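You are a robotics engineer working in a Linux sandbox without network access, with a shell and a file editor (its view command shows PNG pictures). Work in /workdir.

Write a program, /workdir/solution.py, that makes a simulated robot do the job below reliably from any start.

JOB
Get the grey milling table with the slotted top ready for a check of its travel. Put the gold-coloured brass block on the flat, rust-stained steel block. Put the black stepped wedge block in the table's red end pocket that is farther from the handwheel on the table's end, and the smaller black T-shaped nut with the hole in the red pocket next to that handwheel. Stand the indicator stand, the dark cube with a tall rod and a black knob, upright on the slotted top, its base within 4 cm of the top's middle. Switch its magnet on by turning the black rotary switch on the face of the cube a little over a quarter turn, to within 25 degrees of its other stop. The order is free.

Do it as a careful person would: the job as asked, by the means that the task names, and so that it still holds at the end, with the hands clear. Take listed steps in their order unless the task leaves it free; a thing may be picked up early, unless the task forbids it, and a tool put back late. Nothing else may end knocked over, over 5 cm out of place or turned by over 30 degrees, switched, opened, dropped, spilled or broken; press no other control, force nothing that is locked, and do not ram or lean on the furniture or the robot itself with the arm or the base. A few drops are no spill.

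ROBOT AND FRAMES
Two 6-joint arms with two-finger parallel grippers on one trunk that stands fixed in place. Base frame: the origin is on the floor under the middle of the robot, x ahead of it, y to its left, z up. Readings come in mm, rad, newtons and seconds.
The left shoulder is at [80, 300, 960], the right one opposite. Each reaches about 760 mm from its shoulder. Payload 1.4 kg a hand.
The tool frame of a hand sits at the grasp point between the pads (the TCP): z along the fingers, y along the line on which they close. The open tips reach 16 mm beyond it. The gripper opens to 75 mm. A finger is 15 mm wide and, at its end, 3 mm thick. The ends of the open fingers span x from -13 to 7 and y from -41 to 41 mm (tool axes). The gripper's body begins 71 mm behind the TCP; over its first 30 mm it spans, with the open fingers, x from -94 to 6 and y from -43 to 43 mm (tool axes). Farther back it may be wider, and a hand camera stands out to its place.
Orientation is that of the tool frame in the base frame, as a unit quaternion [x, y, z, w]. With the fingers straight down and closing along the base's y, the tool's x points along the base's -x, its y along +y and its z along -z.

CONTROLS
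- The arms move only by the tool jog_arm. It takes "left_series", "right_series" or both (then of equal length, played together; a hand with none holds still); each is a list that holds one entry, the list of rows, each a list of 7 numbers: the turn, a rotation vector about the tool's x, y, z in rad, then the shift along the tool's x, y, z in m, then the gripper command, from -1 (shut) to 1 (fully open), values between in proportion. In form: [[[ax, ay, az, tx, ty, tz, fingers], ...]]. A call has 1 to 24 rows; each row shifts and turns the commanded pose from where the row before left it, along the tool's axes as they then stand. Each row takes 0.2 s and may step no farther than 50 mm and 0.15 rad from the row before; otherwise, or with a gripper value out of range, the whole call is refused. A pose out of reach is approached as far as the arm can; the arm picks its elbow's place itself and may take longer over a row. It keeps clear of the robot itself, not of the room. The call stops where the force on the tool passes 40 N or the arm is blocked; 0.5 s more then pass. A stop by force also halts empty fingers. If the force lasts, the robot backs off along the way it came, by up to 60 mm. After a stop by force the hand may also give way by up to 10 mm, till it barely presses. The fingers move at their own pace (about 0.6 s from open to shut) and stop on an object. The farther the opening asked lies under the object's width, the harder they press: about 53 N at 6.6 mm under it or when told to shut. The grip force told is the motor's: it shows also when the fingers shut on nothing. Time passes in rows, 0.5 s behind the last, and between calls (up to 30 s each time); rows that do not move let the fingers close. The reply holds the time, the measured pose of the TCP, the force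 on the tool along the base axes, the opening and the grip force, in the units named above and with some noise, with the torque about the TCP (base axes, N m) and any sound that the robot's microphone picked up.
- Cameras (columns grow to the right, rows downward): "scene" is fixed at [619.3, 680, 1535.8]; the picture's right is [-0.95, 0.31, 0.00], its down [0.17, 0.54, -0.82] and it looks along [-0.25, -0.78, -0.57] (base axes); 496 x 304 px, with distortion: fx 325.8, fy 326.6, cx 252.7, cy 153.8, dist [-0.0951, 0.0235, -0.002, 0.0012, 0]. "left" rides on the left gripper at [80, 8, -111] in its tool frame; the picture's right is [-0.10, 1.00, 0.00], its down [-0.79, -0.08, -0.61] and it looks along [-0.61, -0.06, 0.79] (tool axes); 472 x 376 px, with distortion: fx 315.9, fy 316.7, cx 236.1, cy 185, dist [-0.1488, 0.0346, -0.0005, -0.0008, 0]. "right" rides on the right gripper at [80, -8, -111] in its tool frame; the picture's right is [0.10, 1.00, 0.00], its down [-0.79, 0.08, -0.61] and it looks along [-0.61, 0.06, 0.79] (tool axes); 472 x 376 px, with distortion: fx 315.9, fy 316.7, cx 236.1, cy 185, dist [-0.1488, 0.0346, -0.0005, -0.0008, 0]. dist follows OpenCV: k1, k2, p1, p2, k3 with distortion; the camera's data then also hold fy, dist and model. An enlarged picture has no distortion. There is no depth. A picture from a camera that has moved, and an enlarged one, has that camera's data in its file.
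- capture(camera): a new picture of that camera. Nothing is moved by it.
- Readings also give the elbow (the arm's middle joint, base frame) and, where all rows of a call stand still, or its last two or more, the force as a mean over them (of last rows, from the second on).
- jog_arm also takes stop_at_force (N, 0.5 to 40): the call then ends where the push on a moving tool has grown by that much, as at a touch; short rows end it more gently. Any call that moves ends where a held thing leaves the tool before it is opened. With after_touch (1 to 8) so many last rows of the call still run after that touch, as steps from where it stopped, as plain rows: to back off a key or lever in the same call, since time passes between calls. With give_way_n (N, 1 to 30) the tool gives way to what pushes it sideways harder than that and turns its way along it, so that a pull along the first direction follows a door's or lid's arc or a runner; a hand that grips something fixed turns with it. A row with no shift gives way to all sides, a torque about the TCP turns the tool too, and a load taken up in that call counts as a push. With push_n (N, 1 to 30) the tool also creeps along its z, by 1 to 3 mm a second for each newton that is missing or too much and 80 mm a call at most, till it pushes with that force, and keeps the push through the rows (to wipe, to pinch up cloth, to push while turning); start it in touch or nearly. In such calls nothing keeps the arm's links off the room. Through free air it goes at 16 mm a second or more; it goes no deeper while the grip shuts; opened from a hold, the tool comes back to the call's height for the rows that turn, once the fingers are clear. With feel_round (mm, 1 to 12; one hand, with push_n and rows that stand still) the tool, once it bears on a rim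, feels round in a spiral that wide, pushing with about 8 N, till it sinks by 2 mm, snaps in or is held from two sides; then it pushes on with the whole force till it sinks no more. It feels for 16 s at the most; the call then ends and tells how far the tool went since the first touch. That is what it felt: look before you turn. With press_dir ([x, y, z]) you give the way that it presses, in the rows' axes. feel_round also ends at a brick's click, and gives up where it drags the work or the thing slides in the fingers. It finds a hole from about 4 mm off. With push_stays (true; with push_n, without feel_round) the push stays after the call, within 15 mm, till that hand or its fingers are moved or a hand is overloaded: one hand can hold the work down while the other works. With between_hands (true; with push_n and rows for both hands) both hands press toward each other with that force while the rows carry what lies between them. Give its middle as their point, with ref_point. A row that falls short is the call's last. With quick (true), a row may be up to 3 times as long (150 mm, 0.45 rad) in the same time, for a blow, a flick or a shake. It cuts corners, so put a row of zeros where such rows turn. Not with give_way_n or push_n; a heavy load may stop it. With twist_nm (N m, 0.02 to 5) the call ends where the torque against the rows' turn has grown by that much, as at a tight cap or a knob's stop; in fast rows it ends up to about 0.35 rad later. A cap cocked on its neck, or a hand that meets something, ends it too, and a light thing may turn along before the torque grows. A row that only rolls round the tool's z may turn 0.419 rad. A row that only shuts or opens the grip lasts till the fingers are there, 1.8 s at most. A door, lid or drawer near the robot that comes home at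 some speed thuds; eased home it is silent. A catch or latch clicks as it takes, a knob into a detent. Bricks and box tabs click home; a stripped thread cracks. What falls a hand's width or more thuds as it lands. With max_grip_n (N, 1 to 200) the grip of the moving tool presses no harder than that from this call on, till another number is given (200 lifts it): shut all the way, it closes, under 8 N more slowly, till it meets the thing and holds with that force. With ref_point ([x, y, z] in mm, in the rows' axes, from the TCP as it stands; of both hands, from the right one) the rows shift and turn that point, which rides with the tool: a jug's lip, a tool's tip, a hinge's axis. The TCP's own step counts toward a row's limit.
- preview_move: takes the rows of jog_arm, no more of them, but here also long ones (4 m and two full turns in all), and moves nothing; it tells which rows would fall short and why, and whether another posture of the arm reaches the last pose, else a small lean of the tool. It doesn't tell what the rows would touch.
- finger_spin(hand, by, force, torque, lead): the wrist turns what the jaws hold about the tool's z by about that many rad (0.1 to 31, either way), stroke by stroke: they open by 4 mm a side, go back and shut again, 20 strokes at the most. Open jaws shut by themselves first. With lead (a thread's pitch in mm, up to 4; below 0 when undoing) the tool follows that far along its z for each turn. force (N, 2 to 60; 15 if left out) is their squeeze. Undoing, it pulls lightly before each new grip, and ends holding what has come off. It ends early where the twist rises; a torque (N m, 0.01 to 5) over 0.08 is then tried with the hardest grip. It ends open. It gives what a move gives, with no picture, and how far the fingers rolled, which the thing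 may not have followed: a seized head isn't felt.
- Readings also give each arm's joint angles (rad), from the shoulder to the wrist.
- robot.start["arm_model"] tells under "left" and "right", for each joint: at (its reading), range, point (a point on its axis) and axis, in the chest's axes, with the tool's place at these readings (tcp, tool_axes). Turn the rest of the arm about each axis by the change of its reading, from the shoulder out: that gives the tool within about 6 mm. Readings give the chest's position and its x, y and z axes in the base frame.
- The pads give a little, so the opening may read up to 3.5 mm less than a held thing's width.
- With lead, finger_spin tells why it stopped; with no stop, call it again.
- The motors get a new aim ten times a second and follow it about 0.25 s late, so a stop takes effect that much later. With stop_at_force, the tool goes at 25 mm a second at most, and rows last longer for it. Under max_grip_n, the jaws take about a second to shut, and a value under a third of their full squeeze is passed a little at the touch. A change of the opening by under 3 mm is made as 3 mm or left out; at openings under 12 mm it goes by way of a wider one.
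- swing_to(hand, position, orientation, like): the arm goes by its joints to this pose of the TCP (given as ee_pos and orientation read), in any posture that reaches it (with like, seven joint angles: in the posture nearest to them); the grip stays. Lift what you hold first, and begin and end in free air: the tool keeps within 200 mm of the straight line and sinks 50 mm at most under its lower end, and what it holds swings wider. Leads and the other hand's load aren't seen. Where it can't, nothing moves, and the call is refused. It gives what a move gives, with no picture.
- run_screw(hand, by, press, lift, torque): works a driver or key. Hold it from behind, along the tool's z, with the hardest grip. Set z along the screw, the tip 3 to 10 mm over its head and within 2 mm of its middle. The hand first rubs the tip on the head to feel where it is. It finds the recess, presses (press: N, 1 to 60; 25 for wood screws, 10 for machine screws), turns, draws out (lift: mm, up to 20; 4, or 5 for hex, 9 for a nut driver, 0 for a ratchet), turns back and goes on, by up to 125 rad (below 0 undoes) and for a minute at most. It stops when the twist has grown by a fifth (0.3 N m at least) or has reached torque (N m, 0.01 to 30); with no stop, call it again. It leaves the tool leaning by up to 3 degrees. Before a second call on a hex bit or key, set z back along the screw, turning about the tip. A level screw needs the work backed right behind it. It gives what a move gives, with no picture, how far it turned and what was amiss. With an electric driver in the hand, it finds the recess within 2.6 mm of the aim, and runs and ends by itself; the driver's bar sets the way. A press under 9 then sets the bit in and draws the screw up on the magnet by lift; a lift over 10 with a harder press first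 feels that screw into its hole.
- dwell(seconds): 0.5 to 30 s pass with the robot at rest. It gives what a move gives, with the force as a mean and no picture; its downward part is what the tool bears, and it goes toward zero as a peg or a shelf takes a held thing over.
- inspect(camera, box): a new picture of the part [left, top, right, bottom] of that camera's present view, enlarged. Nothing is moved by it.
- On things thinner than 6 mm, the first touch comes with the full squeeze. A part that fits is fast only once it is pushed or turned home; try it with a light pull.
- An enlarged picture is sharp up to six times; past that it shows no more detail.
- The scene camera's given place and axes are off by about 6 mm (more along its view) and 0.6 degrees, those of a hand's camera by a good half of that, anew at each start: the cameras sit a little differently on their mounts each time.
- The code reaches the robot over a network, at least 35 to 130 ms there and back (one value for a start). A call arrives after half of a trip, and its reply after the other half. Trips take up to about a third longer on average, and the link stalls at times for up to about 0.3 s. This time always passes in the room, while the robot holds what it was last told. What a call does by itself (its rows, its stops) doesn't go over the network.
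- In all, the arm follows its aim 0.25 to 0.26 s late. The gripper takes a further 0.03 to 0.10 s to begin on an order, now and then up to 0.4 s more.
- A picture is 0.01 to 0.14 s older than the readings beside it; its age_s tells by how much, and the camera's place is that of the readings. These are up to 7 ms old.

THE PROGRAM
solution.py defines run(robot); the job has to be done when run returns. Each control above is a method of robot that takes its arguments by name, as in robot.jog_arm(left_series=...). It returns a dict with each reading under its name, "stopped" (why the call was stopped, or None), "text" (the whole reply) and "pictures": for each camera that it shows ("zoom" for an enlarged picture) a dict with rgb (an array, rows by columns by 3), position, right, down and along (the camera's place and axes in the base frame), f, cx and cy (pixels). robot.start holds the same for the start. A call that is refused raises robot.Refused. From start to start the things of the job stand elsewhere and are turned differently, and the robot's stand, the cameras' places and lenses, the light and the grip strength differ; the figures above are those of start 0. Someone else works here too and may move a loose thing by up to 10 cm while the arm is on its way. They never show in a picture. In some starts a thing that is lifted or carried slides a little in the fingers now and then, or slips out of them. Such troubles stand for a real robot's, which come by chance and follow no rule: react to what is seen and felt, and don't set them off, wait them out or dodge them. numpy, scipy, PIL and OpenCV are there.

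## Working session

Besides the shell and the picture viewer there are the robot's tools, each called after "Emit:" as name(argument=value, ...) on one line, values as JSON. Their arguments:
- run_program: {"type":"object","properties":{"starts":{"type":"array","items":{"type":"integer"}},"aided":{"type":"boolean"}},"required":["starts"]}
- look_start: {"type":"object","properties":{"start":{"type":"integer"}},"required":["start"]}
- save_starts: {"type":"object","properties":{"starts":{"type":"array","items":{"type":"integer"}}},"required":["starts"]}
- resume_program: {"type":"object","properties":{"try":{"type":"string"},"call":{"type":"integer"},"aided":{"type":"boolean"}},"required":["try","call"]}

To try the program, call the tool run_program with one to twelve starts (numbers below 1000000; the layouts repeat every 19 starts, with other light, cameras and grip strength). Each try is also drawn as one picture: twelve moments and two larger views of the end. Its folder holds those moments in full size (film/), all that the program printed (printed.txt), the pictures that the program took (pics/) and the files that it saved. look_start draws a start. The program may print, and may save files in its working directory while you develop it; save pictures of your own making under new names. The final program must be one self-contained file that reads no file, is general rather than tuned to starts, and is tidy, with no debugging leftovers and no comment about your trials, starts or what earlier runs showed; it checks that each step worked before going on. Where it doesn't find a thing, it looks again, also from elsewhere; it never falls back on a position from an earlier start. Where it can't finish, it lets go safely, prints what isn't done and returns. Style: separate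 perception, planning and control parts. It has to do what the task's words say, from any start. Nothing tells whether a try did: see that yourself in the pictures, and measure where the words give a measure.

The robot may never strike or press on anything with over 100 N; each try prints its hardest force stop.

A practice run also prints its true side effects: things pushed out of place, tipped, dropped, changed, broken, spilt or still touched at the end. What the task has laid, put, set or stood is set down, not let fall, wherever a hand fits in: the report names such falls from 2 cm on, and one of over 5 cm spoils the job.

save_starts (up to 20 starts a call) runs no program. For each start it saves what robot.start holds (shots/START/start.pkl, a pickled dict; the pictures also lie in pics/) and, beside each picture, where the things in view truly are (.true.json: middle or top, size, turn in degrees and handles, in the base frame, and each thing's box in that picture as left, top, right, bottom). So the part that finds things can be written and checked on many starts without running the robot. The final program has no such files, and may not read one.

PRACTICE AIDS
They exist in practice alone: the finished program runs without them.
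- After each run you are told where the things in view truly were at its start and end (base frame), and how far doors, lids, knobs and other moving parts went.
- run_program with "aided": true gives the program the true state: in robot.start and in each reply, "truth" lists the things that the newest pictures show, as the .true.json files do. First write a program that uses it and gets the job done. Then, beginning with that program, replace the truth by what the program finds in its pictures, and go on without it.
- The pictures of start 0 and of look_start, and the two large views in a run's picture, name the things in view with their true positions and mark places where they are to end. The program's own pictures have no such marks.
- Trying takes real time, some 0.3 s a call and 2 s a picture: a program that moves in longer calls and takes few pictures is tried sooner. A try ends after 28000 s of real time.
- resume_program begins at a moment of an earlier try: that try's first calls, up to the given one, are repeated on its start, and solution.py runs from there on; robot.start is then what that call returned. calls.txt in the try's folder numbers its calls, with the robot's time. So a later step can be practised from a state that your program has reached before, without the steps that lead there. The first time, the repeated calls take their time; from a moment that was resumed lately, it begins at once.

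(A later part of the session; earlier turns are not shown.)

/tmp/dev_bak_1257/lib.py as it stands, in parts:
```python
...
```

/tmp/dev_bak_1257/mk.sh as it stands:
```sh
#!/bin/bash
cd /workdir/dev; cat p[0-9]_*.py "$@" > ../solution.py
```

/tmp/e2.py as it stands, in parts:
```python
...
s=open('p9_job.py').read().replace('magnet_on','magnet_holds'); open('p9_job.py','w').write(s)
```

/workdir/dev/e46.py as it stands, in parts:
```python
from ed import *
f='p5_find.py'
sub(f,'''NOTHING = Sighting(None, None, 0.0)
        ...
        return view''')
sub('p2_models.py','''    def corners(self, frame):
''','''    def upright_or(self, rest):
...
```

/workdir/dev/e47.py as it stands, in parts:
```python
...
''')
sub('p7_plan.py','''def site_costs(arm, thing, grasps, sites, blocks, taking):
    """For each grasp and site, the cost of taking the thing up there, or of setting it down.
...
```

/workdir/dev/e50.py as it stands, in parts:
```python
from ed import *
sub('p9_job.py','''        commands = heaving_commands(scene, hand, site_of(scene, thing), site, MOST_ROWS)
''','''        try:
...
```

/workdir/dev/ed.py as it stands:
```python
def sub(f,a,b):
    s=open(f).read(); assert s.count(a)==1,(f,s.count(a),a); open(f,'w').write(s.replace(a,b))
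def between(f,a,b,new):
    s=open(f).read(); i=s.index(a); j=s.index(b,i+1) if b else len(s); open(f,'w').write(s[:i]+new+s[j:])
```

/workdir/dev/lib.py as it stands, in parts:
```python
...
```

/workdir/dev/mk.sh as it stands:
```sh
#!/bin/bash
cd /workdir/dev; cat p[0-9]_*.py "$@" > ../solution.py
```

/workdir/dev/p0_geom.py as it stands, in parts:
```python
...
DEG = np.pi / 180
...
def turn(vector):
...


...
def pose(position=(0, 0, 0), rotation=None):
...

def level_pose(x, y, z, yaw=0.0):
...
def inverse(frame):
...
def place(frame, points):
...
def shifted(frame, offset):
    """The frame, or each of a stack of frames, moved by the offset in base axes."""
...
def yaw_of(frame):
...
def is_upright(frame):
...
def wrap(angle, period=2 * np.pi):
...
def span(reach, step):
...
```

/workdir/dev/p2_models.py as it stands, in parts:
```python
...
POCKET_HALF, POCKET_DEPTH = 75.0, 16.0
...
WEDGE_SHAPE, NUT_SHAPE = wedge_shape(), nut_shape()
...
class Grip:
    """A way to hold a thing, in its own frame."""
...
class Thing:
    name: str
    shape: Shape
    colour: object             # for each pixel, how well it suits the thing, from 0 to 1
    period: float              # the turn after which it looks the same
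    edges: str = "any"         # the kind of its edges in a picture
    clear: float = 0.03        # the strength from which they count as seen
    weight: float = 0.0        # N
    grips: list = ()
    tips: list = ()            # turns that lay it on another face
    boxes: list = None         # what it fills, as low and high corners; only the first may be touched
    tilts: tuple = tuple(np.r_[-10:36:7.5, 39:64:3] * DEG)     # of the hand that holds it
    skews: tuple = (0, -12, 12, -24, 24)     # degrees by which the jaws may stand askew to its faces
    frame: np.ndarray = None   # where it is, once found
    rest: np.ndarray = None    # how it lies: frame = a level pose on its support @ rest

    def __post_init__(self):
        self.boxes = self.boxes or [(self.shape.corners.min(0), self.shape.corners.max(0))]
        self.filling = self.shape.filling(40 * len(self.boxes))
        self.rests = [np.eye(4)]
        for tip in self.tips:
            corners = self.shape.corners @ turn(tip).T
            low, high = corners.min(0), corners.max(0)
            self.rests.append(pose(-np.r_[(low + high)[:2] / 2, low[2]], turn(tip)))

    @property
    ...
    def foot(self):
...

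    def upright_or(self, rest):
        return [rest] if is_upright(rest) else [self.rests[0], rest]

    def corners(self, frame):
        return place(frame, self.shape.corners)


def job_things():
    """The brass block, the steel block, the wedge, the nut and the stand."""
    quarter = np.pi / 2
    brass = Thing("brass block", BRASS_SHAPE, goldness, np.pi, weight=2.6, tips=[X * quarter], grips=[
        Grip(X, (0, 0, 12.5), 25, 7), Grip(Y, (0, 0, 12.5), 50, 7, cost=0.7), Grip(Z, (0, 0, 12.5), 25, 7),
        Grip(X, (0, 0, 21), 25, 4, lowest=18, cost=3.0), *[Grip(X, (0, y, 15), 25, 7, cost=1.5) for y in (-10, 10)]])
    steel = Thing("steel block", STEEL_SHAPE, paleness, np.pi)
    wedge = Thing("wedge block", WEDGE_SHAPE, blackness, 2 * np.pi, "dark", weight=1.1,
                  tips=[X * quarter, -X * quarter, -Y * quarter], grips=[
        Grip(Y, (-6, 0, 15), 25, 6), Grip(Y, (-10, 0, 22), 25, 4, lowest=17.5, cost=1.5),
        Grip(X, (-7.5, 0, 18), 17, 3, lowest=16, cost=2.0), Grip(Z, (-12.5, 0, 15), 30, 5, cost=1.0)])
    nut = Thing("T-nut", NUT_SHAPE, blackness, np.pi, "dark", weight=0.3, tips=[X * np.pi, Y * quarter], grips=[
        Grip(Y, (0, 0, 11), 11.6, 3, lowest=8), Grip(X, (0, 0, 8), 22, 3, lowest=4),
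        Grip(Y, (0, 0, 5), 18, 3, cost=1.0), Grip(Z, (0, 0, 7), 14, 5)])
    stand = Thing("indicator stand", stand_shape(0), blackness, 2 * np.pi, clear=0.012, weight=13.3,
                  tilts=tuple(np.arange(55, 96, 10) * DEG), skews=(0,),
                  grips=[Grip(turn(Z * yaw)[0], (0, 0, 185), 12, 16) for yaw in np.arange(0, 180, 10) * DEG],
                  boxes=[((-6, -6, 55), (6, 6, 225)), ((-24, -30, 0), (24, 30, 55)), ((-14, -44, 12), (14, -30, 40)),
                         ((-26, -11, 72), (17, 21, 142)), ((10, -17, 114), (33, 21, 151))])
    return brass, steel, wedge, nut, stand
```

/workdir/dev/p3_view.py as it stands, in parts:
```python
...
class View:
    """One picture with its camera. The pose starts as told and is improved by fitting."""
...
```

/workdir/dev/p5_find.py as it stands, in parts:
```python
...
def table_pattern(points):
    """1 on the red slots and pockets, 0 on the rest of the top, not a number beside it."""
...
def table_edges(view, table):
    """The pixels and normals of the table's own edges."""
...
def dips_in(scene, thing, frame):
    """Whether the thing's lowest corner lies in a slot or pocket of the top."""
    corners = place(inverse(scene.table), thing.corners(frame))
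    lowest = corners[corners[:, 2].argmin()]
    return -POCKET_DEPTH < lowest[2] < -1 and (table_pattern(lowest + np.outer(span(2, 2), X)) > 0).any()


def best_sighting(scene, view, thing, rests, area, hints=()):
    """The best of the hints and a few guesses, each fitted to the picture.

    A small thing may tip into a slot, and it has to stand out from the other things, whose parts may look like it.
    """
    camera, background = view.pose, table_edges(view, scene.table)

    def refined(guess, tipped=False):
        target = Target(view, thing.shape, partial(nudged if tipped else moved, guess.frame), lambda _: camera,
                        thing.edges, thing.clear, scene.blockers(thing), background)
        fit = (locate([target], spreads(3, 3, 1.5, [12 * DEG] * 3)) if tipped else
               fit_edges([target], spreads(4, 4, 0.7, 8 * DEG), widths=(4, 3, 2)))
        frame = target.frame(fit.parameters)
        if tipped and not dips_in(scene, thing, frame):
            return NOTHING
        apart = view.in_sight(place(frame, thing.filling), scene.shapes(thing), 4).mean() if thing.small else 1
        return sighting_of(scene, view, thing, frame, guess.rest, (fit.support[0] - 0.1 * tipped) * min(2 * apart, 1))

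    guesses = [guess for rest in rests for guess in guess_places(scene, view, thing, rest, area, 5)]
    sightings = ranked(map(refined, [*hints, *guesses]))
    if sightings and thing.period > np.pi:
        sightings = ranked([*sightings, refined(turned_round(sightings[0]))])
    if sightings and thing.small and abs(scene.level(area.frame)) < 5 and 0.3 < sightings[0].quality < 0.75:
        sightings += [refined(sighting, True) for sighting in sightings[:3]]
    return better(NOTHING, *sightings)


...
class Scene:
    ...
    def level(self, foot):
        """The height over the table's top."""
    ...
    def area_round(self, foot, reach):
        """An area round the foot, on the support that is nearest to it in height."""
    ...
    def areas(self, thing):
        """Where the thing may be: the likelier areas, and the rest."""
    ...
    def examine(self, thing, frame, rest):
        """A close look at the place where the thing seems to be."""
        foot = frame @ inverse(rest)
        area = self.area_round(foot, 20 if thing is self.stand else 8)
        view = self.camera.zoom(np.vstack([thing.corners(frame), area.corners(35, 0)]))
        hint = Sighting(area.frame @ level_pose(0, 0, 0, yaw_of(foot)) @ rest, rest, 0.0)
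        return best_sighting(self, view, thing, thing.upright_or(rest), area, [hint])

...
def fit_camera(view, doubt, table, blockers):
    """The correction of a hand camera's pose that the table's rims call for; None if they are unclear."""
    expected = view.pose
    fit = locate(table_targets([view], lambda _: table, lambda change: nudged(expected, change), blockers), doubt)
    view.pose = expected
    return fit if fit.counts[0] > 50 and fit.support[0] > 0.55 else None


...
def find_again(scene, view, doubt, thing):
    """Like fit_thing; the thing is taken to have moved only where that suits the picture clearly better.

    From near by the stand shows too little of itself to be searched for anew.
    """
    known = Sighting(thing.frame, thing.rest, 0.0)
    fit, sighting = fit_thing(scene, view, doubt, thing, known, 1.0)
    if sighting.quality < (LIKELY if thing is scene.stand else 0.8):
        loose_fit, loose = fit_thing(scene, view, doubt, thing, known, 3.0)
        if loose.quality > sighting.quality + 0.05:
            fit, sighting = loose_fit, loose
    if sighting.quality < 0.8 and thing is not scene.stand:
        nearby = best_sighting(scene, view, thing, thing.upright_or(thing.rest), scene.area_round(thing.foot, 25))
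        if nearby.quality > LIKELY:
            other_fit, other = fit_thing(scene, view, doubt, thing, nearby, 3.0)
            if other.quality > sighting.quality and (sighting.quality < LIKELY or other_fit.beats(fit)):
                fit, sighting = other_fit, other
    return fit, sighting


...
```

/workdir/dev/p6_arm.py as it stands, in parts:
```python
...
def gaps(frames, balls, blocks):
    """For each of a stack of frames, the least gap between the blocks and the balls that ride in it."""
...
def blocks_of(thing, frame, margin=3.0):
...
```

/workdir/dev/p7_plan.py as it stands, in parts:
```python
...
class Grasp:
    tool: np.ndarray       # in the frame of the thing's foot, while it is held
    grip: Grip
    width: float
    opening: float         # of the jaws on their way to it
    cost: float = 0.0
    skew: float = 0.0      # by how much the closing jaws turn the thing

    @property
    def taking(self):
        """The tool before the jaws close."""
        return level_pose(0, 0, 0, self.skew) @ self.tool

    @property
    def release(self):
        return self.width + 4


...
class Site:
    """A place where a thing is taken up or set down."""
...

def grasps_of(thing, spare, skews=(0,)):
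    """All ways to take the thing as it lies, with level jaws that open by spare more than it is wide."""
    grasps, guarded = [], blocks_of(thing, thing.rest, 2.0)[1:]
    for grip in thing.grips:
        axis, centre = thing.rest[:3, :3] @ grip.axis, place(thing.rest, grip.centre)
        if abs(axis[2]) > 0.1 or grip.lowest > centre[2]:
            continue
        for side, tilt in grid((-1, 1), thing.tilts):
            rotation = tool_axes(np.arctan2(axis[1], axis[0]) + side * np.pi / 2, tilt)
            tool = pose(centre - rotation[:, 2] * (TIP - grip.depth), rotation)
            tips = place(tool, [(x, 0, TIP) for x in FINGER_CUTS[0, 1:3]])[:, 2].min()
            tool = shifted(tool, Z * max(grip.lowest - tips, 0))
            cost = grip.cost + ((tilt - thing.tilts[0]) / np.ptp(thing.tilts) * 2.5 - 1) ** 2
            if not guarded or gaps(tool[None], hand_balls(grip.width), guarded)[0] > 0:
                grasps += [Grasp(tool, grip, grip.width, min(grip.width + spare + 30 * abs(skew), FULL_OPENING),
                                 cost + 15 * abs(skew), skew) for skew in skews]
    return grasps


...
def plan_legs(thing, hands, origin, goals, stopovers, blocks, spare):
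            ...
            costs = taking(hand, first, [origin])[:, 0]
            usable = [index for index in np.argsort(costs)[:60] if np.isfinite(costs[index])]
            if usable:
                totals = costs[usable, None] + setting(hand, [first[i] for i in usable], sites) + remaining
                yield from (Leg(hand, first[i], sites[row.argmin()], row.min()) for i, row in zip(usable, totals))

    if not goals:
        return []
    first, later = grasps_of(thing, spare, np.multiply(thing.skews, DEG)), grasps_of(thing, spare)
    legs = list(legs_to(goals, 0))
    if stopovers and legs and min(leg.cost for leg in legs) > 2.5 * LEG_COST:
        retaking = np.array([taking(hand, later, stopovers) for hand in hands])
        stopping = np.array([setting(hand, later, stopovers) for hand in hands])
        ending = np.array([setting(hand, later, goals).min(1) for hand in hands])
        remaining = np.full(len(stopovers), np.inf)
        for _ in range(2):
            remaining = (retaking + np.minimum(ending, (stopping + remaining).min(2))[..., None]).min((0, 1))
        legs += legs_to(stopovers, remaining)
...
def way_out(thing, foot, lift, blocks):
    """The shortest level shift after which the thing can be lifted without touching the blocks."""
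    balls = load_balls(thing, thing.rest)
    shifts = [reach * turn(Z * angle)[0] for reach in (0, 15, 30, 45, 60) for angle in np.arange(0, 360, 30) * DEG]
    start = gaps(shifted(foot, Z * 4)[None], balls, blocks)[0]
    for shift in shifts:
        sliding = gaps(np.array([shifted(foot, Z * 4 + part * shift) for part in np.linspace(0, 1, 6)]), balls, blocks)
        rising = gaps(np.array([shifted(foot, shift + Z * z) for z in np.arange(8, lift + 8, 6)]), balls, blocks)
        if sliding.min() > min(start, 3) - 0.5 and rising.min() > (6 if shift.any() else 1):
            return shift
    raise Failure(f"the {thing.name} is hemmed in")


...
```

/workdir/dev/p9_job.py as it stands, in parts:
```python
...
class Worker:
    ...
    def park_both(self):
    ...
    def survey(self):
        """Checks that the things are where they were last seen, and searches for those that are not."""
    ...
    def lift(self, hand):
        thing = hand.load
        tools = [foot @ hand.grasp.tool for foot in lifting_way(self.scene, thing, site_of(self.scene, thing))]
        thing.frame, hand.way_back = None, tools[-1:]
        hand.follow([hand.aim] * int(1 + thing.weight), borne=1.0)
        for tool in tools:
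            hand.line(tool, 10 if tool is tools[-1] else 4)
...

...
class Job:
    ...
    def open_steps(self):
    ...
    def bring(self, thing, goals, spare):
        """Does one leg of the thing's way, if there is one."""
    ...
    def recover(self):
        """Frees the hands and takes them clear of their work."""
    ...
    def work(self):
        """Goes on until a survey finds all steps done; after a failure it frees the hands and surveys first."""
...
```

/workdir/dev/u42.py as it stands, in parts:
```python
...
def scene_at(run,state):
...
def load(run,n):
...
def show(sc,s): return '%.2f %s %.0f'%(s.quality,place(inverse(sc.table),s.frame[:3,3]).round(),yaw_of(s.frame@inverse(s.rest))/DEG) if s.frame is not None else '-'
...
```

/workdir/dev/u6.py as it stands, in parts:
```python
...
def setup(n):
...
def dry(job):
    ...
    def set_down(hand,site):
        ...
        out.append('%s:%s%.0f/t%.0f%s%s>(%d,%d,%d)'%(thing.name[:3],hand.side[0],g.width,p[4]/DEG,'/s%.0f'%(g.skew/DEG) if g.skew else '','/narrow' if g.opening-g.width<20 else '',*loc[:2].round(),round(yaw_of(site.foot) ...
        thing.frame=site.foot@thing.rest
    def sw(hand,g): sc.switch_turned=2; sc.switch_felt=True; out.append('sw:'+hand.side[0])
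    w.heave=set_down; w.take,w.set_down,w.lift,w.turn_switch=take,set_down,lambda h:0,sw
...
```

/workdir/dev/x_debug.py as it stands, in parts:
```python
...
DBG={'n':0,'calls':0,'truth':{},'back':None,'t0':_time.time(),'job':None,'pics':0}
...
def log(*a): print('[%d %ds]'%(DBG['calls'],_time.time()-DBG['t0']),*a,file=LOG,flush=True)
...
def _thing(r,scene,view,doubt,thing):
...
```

```bash
cd /workdir/dev; mkdir -p old/c8; cp p[0-9]_*.py old/c8/; grep -n "def load_balls" -A12 p6_arm.py; cat > e51.py <<'EOF'
from ed import *
sub('p2_models.py','''    tips: list = ()            # turns that lay it on another face
''','''    tips: list = ()            # turns that lay it on another face
    dips: list = ()            # turns with which it hangs in a slot, and how deep
''')
sub('p2_models.py','''        for tip in self.tips:
            corners = self.shape.corners @ turn(tip).T
            low, high = corners.min(0), corners.max(0)
            self.rests.append(pose(-np.r_[(low + high)[:2] / 2, low[2]], turn(tip)))
''','''        for tip, depth in [*[(tip, 0) for tip in self.tips], *self.dips]:
            corners = self.shape.corners @ turn(tip).T
            low, high = corners.min(0), corners.max(0)
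            self.rests.append(pose(-np.r_[(low + high)[:2] / 2, low[2] + depth], turn(tip)))
''')
sub('p2_models.py','''    def corners(self, frame):
        return place(frame, self.shape.corners)
''','''    def corners(self, frame):
        return place(frame, self.shape.corners)

    def depth(self, rest):
        """How far it reaches below its support."""
        return max(-self.corners(rest)[:, 2].min(), 0.0)
''')
sub('p2_models.py','''    nut = Thing("T-nut", NUT_SHAPE, blackness, np.pi, "dark", weight=0.3, tips=[X * np.pi, Y * quarter], grips=[
        Grip(Y, (0, 0, 11), 11.6, 3, lowest=8), Grip(X, (0, 0, 8), 22, 3, lowest=4),
''','''    nut = Thing("T-nut", NUT_SHAPE, blackness, np.pi, "dark", weight=0.3,
                tips=[X * np.pi, Y * quarter, X * 115 * DEG, -X * 115 * DEG],
                dips=[(X * 53 * DEG, 8), (-X * 53 * DEG, 8)], grips=[
        Grip(Y, (0, 0, 11), 11.6, 3, lowest=8), Grip(X, (0, 0, 8), 22, 3, lowest=3.5),
''')
sub('p5_find.py','''    """Whether the thing's lowest corner lies in a slot or pocket of the top."""
    corners = place(inverse(scene.table), thing.corners(frame))
    lowest = corners[corners[:, 2].argmin()]
    return -POCKET_DEPTH < lowest[2] < -1 and (table_pattern(lowest + np.outer(span(2, 2), X)) > 0).any()
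''','''    """Whether the thing's lowest corners lie in a slot or pocket of the top."""
    corners = place(inverse(scene.table), thing.corners(frame))
    lowest = corners[corners[:, 2] < corners[:, 2].min() + 0.3]
    hollow = table_pattern(lowest[:, None] + np.outer(span(2, 2), X)) > 0
    return -POCKET_DEPTH < lowest[0, 2] < -1 and hollow.any(1).all()
''')
sub('p5_find.py','''    camera, background = view.pose, table_edges(view, scene.table)
''','''    camera, background, on_top = view.pose, table_edges(view, scene.table), abs(scene.level(area.frame)) < 5
    rests = [rest for rest in rests if on_top or thing.depth(rest) < 1]
''')
sub('p5_find.py','''        if tipped and not dips_in(scene, thing, frame):
''','''        if (tipped or thing.depth(guess.rest) > 1) and not dips_in(scene, thing, frame):
''')
sub('p5_find.py','''thing.small and abs(scene.level(area.frame)) < 5 and 0.3''','''thing.small and on_top and 0.3''')
sub('p7_plan.py','''    start = gaps(shifted(foot, Z * 4)[None], balls, blocks)[0]
''','''    start, heights = gaps(shifted(foot, Z * 4)[None], balls, blocks)[0], np.arange(8 + thing.depth(thing.rest), lift + 8, 6)
''')
sub('p7_plan.py','''    start, heights = gaps(shifted(foot, Z * 4)[None], balls, blocks)[0], np.arange(8 + thing.depth(thing.rest), lift + 8, 6)
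''','''    heights = np.arange(8 + thing.depth(thing.rest), lift + 8, 6)
    start = gaps(shifted(foot, Z * 4)[None], balls, blocks)[0]
''')
sub('p7_plan.py','''for z in np.arange(8, lift + 8, 6)]), balls''','''for z in heights]), balls''')
sub('p9_job.py','''        thing.frame, hand.way_back = None, tools[-1:]
''','''        thing.frame, hand.way_back = None, tools[-1:]
        thing.rest, hand.grasp.tool = shifted(np.array([thing.rest, hand.grasp.tool]), Z * thing.depth(thing.rest))
''')
EOF
PYTHONPATH=. python e51.py; grep -n "def shifted" -A6 p0_geom.py
cat > u51.py <<'EOF'
from u42 import *
import re,ast,time
def first_state(run):
    l=[l for l in open(f'../runs/{run}/log.txt') if '] survey' in l][0]
    return [s for _,s in ast.literal_eval(l[l.index('survey')+7:])], int(l[1:l.index(' ')])
for run in sys.argv[1:]:
    st,last=first_state(run); sc=scene_at(run,st[:4]+[None]); nut=sc.nut; true=place(sc.table,st[4][:3]); out=[]
    sc.misses[nut]=[true,true]
    for area in sc.areas(nut)[0][:3]:
        want=area.corners(20,30)
        for n in range(last+1):
            f=f'../runs/{run}/z%03d.pkl'%n
            if os.path.exists(f):
                v,d=load(run,'z%03d'%n)
                if d['points'].shape==want.shape and np.abs(d['points']-want).max()<1:
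                    cam=v.pose; q=[]
                    for rests in (nut.rests[:1],nut.rests[1:3],nut.rests[3:5],nut.rests[5:]):
                        v.pose=cam; t=time.time(); s=best_sighting(sc,v,nut,rests,area)
                        q.append('%.2f%s'%(s.quality,'' if s.frame is None or np.linalg.norm(s.frame[:2,3]-true[:2])>25 else '*'))
                    out.append(' '.join(q)); break
    print(run,' | '.join(out),flush=True)
EOF
ls -d ../runs/029_* ../runs/024_* | xargs -n1 basename | OMP_NUM_THREADS=1 xargs -P 2 -n 1 timeout 250 python u51.py
```

```text
149:def load_balls(thing, frame):
150-    """Points all over the thing at that pose, as balls without a radius."""
151-    points = []
152-    for low, high in thing.boxes:
153-        lattice = grid(*[np.linspace(a, b, int((b - a) / 16) + 2) for a, b in zip(low, high)])
154-        points.append(lattice[(np.isclose(lattice, low) | np.isclose(lattice, high)).any(1)])
155-    points = place(frame, np.vstack(points))
156-    return np.c_[points, np.zeros(len(points))]
157-
158-
159-def arm_balls(arm, joints):
160-    """Balls round the forearm and the wrist motors, in the base frame."""
161-    _, points, axes = arm.chain(joints)
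68:def shifted(frame, offset):
69-    """The frame, or each of a stack of frames, moved by the offset in base axes."""
70-    result = np.array(frame)
71-    result[..., :3, 3] += offset
72-    return result
73-
74-
024_start124 0.45* 0.55* 0.48* 0.00 | 0.48 0.59 0.44* 0.00 | 0.31 0.37 0.37 0.00
024_start121 0.34* 0.50* 0.54* 0.00 | 0.00 0.00 0.45 0.00 | 0.33 0.43 0.43 0.04
024_start126 0.19 0.28 0.22 0.00 | 0.00 0.00 0.00 0.00 | 0.29 0.31 0.32 0.00
024_start130 0.37* 0.39* 0.28* 0.00 | 0.00 0.47 0.46 0.00 | 0.32 0.48 0.43 0.00
024_start127 0.49* 0.67* 0.47* 0.00 | 0.00 0.49 0.01 0.00 | 0.23 0.28 0.25 0.00
024_start132 0.35 0.38 0.31 0.00 | 0.16 0.31 0.25 0.00 | 0.30 0.30 0.32 0.00
024_start131 0.47* 0.51* 0.48* 0.00 | 0.00 0.36 0.00 0.00 | 0.44 0.64 0.39 0.00
029_start233 0.31* 0.44* 0.35* 0.00 | 0.29 0.40 0.22 0.00 | 0.10 0.30 0.17 0.00
029_start240 0.29* 0.49* 0.51* 0.22* | 0.00 0.39 0.43 0.00 | 0.28 0.37 0.34 0.00
029_start242 0.18 0.37 0.15 0.07 | 0.47 0.48 0.45 0.00 | 0.37 0.52 0.56 0.00
029_start236 0.52 0.51 0.41 0.00 | 0.40 0.52* 0.42 0.00 | 0.18 0.19 0.21 0.09
029_start243 0.23 0.40 0.34 0.18* | 0.38 0.50 0.43 0.00 | 0.45 0.39 0.42 0.06
029_start261 0.27 0.34 0.21 0.00 | 0.63 0.56 0.59 0.00 | 0.15 0.22 0.18 0.00
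```

```bash
cd /workdir/dev; cat > u52.py <<'EOF'
from u42 import *
for run,state,items in (('027_start132',[(21,354,-97,-90),(-99,294,-97,90),(-29,94,0,91),(-28,-6,0,-88),None],[(n,(-52,-41)) for n in ('d029_thing','d045_thing','d048_thing','z036','z041')]),
   ('023_start114',[(22,355,-97,-89),(-99,294,-97,90),(-29,95,0,91),(-28,-6,0,-87),None],[(n,(-53,-148)) for n in ('d045_cam','d049_thing','z035')])):
  sc=scene_at(run,state); nut=sc.nut
  for n,xy in items:
    v,d=load(run,n); cam=v.pose; S=[]
    for rest in nut.rests:
        v.pose=cam; S.append(best_sighting(sc,v,nut,[rest],sc.area(*xy,0,25,25)))
    v.pose=cam; b=best_sighting(sc,v,nut,nut.rests[1:],sc.area(*xy,0,25,25))
    print(run,n,' '.join('%.2f'%s.quality for s in S),'->',show(sc,b),[i for i,r in enumerate(nut.rests) if r is b.rest],flush=True)
EOF
cat > u53.py <<'EOF'
from u6 import *
for n,x,y,k in ((0,-51,-41,5),(18,51,-100,6),(9,0,-120,5),(12,51,-140,5),(11,-51,-120,6),(7,0,-100,6),(9,25,-120,3),(18,-25,-120,4)):
    job=setup(n); sc=job.scene; nut=sc.nut; nut.rest=nut.rests[k]
    nut.frame=sc.table@level_pose(x,y,0,np.pi/2)@nut.rest
    if k>4:
        c=place(inverse(sc.table),nut.corners(nut.frame)); nut.frame=shifted(nut.frame,X*(x-c[c[:,2].argmin(),0]))
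    job.steps=job.steps[:1]; print(n,k,dips_in(sc,nut,nut.frame),nut.depth(nut.rest),dry(job),flush=True)
EOF
OMP_NUM_THREADS=1 python u52.py & OMP_NUM_THREADS=1 python u53.py > /tmp/u53.txt 2>&1; wait; cat /tmp/u53.txt
```

```text
027_start132 d029_thing 0.48 0.39 0.42 0.56 0.47 0.49 0.61 -> 0.61 [-47. -39.  -1.] 91 [6]
027_start132 d045_thing 0.58 0.64 0.42 0.53 0.53 0.69 0.80 -> 0.80 [-47. -39.  -1.] 90 [6]
027_start132 d048_thing 0.56 0.55 0.44 0.46 0.40 0.71 0.79 -> 0.79 [-45. -40.  -1.] 90 [6]
027_start132 z036 0.71 0.80 0.59 0.72 0.69 0.67 0.85 -> 0.85 [-46. -40.  -1.] 88 [6]
027_start132 z041 0.00 0.00 0.00 0.00 0.00 0.00 0.00 -> - []
023_start114 d045_cam 0.70 0.75 0.43 0.66 0.55 0.81 0.69 -> 0.81 [ -52. -147.   -1.] 89 [5]
023_start114 d049_thing 0.72 0.81 0.51 0.70 0.60 0.88 0.78 -> 0.88 [ -52. -147.   -1.] 90 [5]
023_start114 z035 0.66 0.46 0.45 0.42 0.66 0.57 0.68 -> 0.68 [ -46. -149.   -2.] 87 [6]
0 5 True 8.0 ['T-n:r22/t48>(-26,-130,40)', "FAIL no open step can be worked on ['T-nut']"]
18 6 True 8.0 ["FAIL no open step can be worked on ['T-nut']"]
9 5 True 8.0 ["FAIL no open step can be worked on ['T-nut']"]
12 5 True 8.0 ["FAIL no open step can be worked on ['T-nut']"]
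11 6 True 8.0 ['T-n:r22/t27>(-48,-196,20)']
7 6 True 8.0 ["FAIL no open step can be worked on ['T-nut']"]
9 3 False -0.0 ["FAIL no open step can be worked on ['T-nut']"]
18 4 False -0.0 ["FAIL no open step can be worked on ['T-nut']"]
```

```bash
cd /workdir/dev; cat > e52.py <<'EOF'
from ed import *
sub('p2_models.py','''    nut = Thing("T-nut", NUT_SHAPE, blackness, np.pi, "dark", weight=0.3,
                tips=[X * np.pi, Y * quarter, X * 115 * DEG, -X * 115 * DEG],
                dips=''','''    nut = Thing("T-nut", NUT_SHAPE, blackness, np.pi, "dark", weight=0.3, tips=[X * np.pi, Y * quarter],
                dips=''')
sub('p2_models.py','''    def upright_or(self, rest):
''','''    @property
    def next_rest(self):
        """How it is taken to lie once it has been set down again."""
        return self.rests[0] if self.depth(self.rest) > 1 else self.rest

    def upright_or(self, rest):
''')
sub('p7_plan.py','''def grasps_of(thing, spare, skews=(0,)):
    """All ways to take the thing as it lies, with level jaws that open by spare more than it is wide."""
    grasps, guarded = [], blocks_of(thing, thing.rest, 2.0)[1:]
    for grip in thing.grips:
        axis, centre = thing.rest[:3, :3] @ grip.axis, place(thing.rest, grip.centre)
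''','''def grasps_of(thing, rest, spare, skews=(0,)):
    """All ways to take the thing in that rest, with level jaws that open by spare more than it is wide."""
    grasps, guarded = [], blocks_of(thing, rest, 2.0)[1:]
    for grip in thing.grips:
        axis, centre = rest[:3, :3] @ grip.axis, place(rest, grip.centre)
''')
sub('p7_plan.py','''    first, later = grasps_of(thing, spare, np.multiply(thing.skews, DEG)), grasps_of(thing, spare)
''','''    first = grasps_of(thing, thing.rest, spare, np.multiply(thing.skews, DEG))
    later = grasps_of(thing, thing.next_rest, spare)
''')
sub('p9_job.py','''        thing.rest, hand.grasp.tool = shifted(np.array([thing.rest, hand.grasp.tool]), Z * thing.depth(thing.rest))
''','''        thing.rest, hand.grasp.tool = thing.next_rest, shifted(hand.grasp.tool, Z * thing.depth(thing.rest))
''')
sub('u6.py','''        thing.frame=site.foot@thing.rest
''','''        thing.rest=thing.next_rest; thing.frame=site.foot@thing.rest
''')
sub('u53.py',''',(9,25,-120,3),(18,-25,-120,4))''',''',(14,51,-100,5),(5,51,-120,6))''')
sub('u53.py','''nut.rests[k]''','''nut.rests[k-2]''')
EOF
PYTHONPATH=. python e52.py; grep -n "grasps_of(" p*.py; OMP_NUM_THREADS=1 python u53.py
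```

```text
p7_plan.py:141:def grasps_of(thing, rest, spare, skews=(0,)):
p7_plan.py:236:    first = grasps_of(thing, thing.rest, spare, np.multiply(thing.skews, DEG))
p7_plan.py:237:    later = grasps_of(thing, thing.next_rest, spare)
0 5 True 8.0 ['T-n:r22/t48>(-26,-130,40)', 'T-n:r12/t28>(0,-196,0)']
18 6 True 8.0 ['T-n:r22/t42>(-26,-130,140)', 'T-n:r12/t35>(0,-196,180)']
9 5 True 8.0 ['T-n:r22/t39>(-26,-130,40)', 'T-n:r12/t35>(0,-196,0)']
12 5 True 8.0 ['T-n:r22/t45>(-26,-65,140)', 'T-n:r12/t39>(0,-196,180)']
11 6 True 8.0 ['T-n:r22/t27>(-48,-196,20)']
7 6 True 8.0 ['T-n:r22/t39>(-26,-130,140)', 'T-n:r12/t39>(0,-196,180)']
14 5 True 8.0 ['T-n:r22/t42>(-26,-65,140)', 'T-n:r12/t39>(0,-196,180)']
5 6 True 8.0 ['T-n:r22/t45>(-26,-130,60)', 'T-n:r12/t42>(0,-196,0)']
```

```bash
cd /workdir/dev; cat > e53.py <<'EOF'
from ed import *
sub('p2_models.py','''    def upright_or(self, rest):
        return [rest] if is_upright(rest) else [self.rests[0], rest]
''','''    def likely_rests(self, last):
        """Upright, hanging in a slot, or as it lay last."""
        return [rest for rest in self.rests if is_upright(rest) or self.depth(rest) > 1 or rest is last]
''')
sub('p5_find.py','thing.upright_or(rest)','thing.likely_rests(rest)')
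sub('p5_find.py','thing.upright_or(thing.rest)','thing.likely_rests(thing.rest)')
EOF
PYTHONPATH=. python e53.py; grep -n "\.rest = \|\.rest, .* = \|rest=" p*.py; awk 'length>120 {print FILENAME": "FNR}' p[0-9]_*.py
cat > u54.py <<'EOF'
from u42 import *
import ast
def first_state(run):
    l=[l for l in open(f'../runs/{run}/log.txt') if '] survey' in l][0]
    return [s for _,s in ast.literal_eval(l[l.index('survey')+7:])], int(l[1:l.index(' ')])
for run in sys.argv[1:]:
    st,last=first_state(run); sc=scene_at(run,st[:4]+[None]); nut=sc.nut; out=[]
    for f in sorted(glob.glob(f'../runs/{run}/d*_thing.pkl')):
        d=pickle.load(open(f,'rb'))
        if d['name_']!='T-nut' or not is_upright(d['frame']) or abs(sc.level(d['frame']))>5: continue
        v=View(d['pic']); v.pose=d['expected']; nut.frame,nut.rest=d['frame'],nut.rests[0]
        fit,s=find_again(sc,v,d['doubt'],nut)
        v.pose=d['pose']; r=best_sighting(sc,v,nut,nut.rests[3:],sc.area_round(nut.foot,25))
        out.append('%.2f%s(%.2f)'%(s.quality,'' if s.rest is None or is_upright(s.rest) else 'R',r.quality))
    print(run,*out,flush=True)
EOF
ls -d ../runs/029_* ../runs/024_* ../runs/023_* ../runs/027_* | xargs -n1 basename | OMP_NUM_THREADS=1 xargs -P 2 -n 1 timeout 250 python u54.py 2>&1 | tail -22
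```

```text
p5_find.py:311:            thing.frame, thing.rest = sighting.frame, sighting.rest
p8_hand.py:233:        thing.frame, thing.rest = sighting.frame, sighting.rest
p9_job.py:303:                    thing.frame, thing.rest = lost[thing].frame, lost[thing].rest
p9_job.py:337:        thing.rest, hand.grasp.tool = thing.next_rest, shifted(hand.grasp.tool, Z * thing.depth(thing.rest))
023_start115 0.84(0.00) 0.92(0.00) 0.83(0.00) 0.91(0.00) 0.88(0.00)
023_start114 0.00(0.04) 0.77(0.00) 0.78(0.00)
023_start117 0.87(0.00) 0.89(0.00)
023_start116 0.92(0.00) 0.89(0.00)
023_start120 0.92(0.00) 0.95(0.00)
023_start118 0.80(0.00) 0.87(0.00)
024_start124 0.66(0.79) 0.05(0.05)
024_start121 0.84(0.00) 0.93(0.00) 0.82(0.00) 0.88(0.00) 0.90(0.00)
024_start127 0.87(0.00) 0.87(0.00)
024_start126 0.84(0.00) 0.93(0.00) 0.79(0.00) 0.84(0.00) 0.87(0.00)
024_start130 0.84(0.00) 0.92(0.00) 0.86(0.00) 0.92(0.00) 0.90(0.00)
024_start131 0.83(0.00) 0.91(0.00) 0.83(0.00) 0.85(0.00) 0.90(0.00)
027_start132 0.21(0.15) 0.85(0.00) 0.89(0.00)
024_start132 0.83(0.00) 0.92(0.00) 0.74(0.00) 0.86(0.00) 0.87(0.00)
029_start236 0.85(0.00) 0.87(0.00)
029_start233 0.79(0.00) 0.90(0.00) 0.84(0.00) 0.86(0.00) 0.86(0.00)
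029_start240 0.82(0.00) 0.91(0.00) 0.85(0.00) 0.84(0.00) 0.86(0.00)
029_start242 0.84(0.00) 0.87(0.00)
029_start243 0.89(0.00) 0.88(0.00)
029_start261 0.87(0.00) 0.89(0.00)
```

```bash
cd /workdir/dev; cat > x_roll.py <<'EOF'

def _run(robot):
    job=Job(robot); w,sc=job.worker,job.scene; job.steps=job.steps[:1]
    w.survey(); nut=sc.nut
    for off in (4.5,-4.5,5.5):
        try:
            x=(0 if off>0 else -51)+off
            goals=[Site(sc.table@level_pose(x,y,0,yaw*DEG)) for y in (-150,-110,-70) for yaw in (90,270)]
            for k in range(4):
                job.bring(nut,goals,28)
                p=place(inverse(sc.table),nut.foot[:3,3])
                if abs(p[0]-x)<6 and abs(wrap(yaw_of(nut.foot)-np.pi/2,np.pi))<0.15 and k: break
        except Failure as f: log('placing',f)
        job.recover(); w.park_both(); nut.frame=None; w.survey()
        log('PLACED',DBG['truth'].get('T-slot nut'),[i for i,r in enumerate(nut.rests) if r is nut.rest])
        t=DBG['truth']['T-slot nut']
        if t['centre'][2]<982: break
    job.work(); log('OPEN',[s.words for s in job.open_steps()])
EOF
./mk.sh x_debug.py x_roll.py
```

```text
(no output)
```

Emit:
run_program(starts=[208,218], aided=true)

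```text
start 208: the program ran to its end; ended at 370 s after 239 calls; force stops 0; side effects: none; picture: runs/030_start208/film.png
truly, at the start (base frame, mm): brass block middle [550.0, -80.0, 990.0], turned -90.0 degrees; steel block middle [480.0, 120.0, 890.0], turned -90.0 degrees; step block middle [550.0, -180.0, 992.0], turned -88.0 degrees; left red pocket top [579.0, 20.0, 961.0], turned -90.0 degrees; T-slot nut middle [550.0, -270.0, 984.0], turned -90.0 degrees; right red pocket top [578.0, -368.0, 961.0], turned -90.0 degrees; magnetic indicator stand middle [600.0, 180.0, 992.0], turned -90.0 degrees; slotted table top top [579.0, -178.0, 977.0], turned -90.0 degrees; magnet switch middle [564.0, 179.0, 906.0], turned to 0.0 degrees (shut 0.0, open 100.0); front handwheel middle [411.0, -164.0, 911.0], turned to -1.4 degrees (shut 0.0, open 360.0); front handwheel grip middle [368.0, -134.0, 898.0], turned to -0.3 degrees (shut 0.0, open 360.0); right wing screw middle [477.0, -216.0, 946.0], turned to 0.0 degrees (shut 0.0, open 180.0); left wing screw middle [477.0, -125.0, 946.0], turned to 0.0 degrees (shut 0.0, open 180.0); stand arm middle [613.0, 184.0, 985.0], turned to -0.0 degrees (shut 0.0, open 360.0); stand clamp middle [600.0, 180.0, 1012.0], slid to -0.0 (shut -10.0, open 75.0); clamp knob middle [602.0, 151.0, 1012.0], turned to 180.0 degrees (shut 0.0, open 180.0)
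truly, at the end (base frame, mm): brass block middle [550.0, -80.0, 990.0], turned -90.0 degrees; steel block middle [480.0, 120.0, 890.0], turned -90.0 degrees; step block middle [550.0, -180.0, 992.0], turned -88.0 degrees; left red pocket top [579.0, 20.0, 961.0], turned -90.0 degrees; T-slot nut middle [580.0, -371.0, 968.0], turned 179.0 degrees; right red pocket top [579.0, -368.0, 961.0], turned -90.0 degrees; magnetic indicator stand middle [600.0, 180.0, 992.0], turned -90.0 degrees; slotted table top top [579.0, -178.0, 977.0], turned -90.0 degrees; magnet switch middle [564.0, 179.0, 906.0], turned to 0.0 degrees (shut 0.0, open 100.0); end handwheel middle [578.0, -453.0, 954.0], turned to 0.5 degrees (shut 0.0, open 360.0); right wing screw middle [477.0, -216.0, 946.0], turned to 0.0 degrees (shut 0.0, open 180.0); front handwheel middle [411.0, -164.0, 911.0], turned to -1.5 degrees (shut 0.0, open 360.0); front handwheel grip middle [368.0, -134.0, 898.0], turned to -0.3 degrees (shut 0.0, open 360.0); end handwheel grip middle [596.0, -497.0, 927.0], turned to -0.0 degrees (shut 0.0, open 360.0)
truly, parts that move: magnet switch turns from 0 (shut) to 100 (open) degrees: 0 at the start, 0 to 0 on the way, 0 at the end; front handwheel turns from 0 (shut) to 360 (open) degrees: -1.4 at the start, -1.5 to -1.4 on the way, -1.5 at the end; front handwheel grip turns from 0 (shut) to 360 (open) degrees: -0.3 at the start, -0.3 to -0.3 on the way, -0.3 at the end; right wing screw turns from 0 (shut) to 180 (open) degrees: 0 at the start, 0 to 0 on the way, 0 at the end; left wing screw turns from 0 (shut) to 180 (open) degrees: 0 at the start, 0 to 0 on the way, 0 at the end; stand arm turns from 0 (shut) to 360 (open) degrees: -0 at the start, -0 to -0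 on the way, -0 at the end; stand clamp slides from -10 (shut) to 75 (open) mm: -0 at the start, -0 to -0 on the way, -0 at the end; clamp knob turns from 0 (shut) to 180 (open) degrees: 180 at the start, 180 to 180 on the way, 180 at the end

start 218: the program ran to its end; ended at 375 s after 217 calls; force stops 0; side effects: none; picture: runs/030_start218/film.png
truly, at the start (base frame, mm): brass block middle [602.0, -39.0, 990.0], turned 65.0 degrees; steel block middle [454.0, 108.0, 890.0], turned -83.0 degrees; step block middle [603.0, -241.0, 992.0], turned -108.0 degrees; left red pocket top [578.0, 19.0, 961.0], turned -90.0 degrees; T-slot nut middle [600.0, -318.0, 984.0], turned 17.0 degrees; right red pocket top [578.0, -369.0, 961.0], turned -90.0 degrees; magnetic indicator stand middle [614.0, 164.0, 992.0], turned 39.0 degrees; slotted table top top [578.0, -178.0, 977.0], turned -90.0 degrees; magnet switch middle [637.0, 136.0, 906.0], turned to 0.0 degrees (shut 0.0, open 100.0); front handwheel middle [411.0, -164.0, 911.0], turned to -1.6 degrees (shut 0.0, open 360.0); front handwheel grip middle [367.0, -134.0, 898.0], turned to -0.4 degrees (shut 0.0, open 360.0); stand arm middle [603.0, 172.0, 985.0], turned to -0.0 degrees (shut 0.0, open 360.0); stand clamp middle [614.0, 164.0, 1012.0], slid to -0.0 (shut -10.0, open 75.0); cross slide table middle [556.0, -170.0, 905.0], turned -90.0 degrees; clamp knob middle [635.0, 184.0, 1012.0], turned to 180.0 degrees (shut 0.0, open 180.0); slotted table middle [578.0, -187.0, 960.0], slid to -0.0 (shut -95.0, open 115.0)
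truly, at the end (base frame, mm): brass block middle [602.0, -39.0, 990.0], turned 65.0 degrees; steel block middle [454.0, 108.0, 890.0], turned -83.0 degrees; step block middle [603.0, -241.0, 992.0], turned -108.0 degrees; left red pocket top [578.0, 19.0, 961.0], turned -90.0 degrees; T-slot nut middle [580.0, -372.0, 968.0], turned 179.0 degrees; right red pocket top [578.0, -369.0, 961.0], turned -90.0 degrees; magnetic indicator stand middle [614.0, 164.0, 992.0], turned 39.0 degrees; slotted table top top [578.0, -178.0, 977.0], turned -90.0 degrees; magnet switch middle [637.0, 136.0, 906.0], turned to 0.0 degrees (shut 0.0, open 100.0); end handwheel middle [578.0, -453.0, 954.0], turned to 0.7 degrees (shut 0.0, open 360.0); front handwheel middle [411.0, -164.0, 911.0], turned to -1.7 degrees (shut 0.0, open 360.0); front handwheel grip middle [367.0, -134.0, 898.0], turned to -0.4 degrees (shut 0.0, open 360.0); end handwheel grip middle [596.0, -497.0, 927.0], turned to 0.1 degrees (shut 0.0, open 360.0)
truly, parts that move: magnet switch turns from 0 (shut) to 100 (open) degrees: 0 at the start, 0 to 0 on the way, 0 at the end; front handwheel turns from 0 (shut) to 360 (open) degrees: -1.6 at the start, -1.7 to -1.6 on the way, -1.7 at the end; front handwheel grip turns from 0 (shut) to 360 (open) degrees: -0.4 at the start, -0.4 to -0.4 on the way, -0.4 at the end; stand arm turns from 0 (shut) to 360 (open) degrees: -0 at the start, -0 to -0 on the way, -0 at the end; stand clamp slides from -10 (shut) to 75 (open) mm: -0 at the start, -0 to -0 on the way, -0 at the end; clamp knob turns from 0 (shut) to 180 (open) degrees: 180 at the start, 180 to 180 on the way, 180 at the end; slotted table slides from -95 (shut) to 115 (open) mm: -0 at the start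, -0 to -0 on the way, -0 at the end; saddle slides from -25 (shut) to 75 (open) mm: -0 at the start, -0 to -0 on the way, -0 at the end
```

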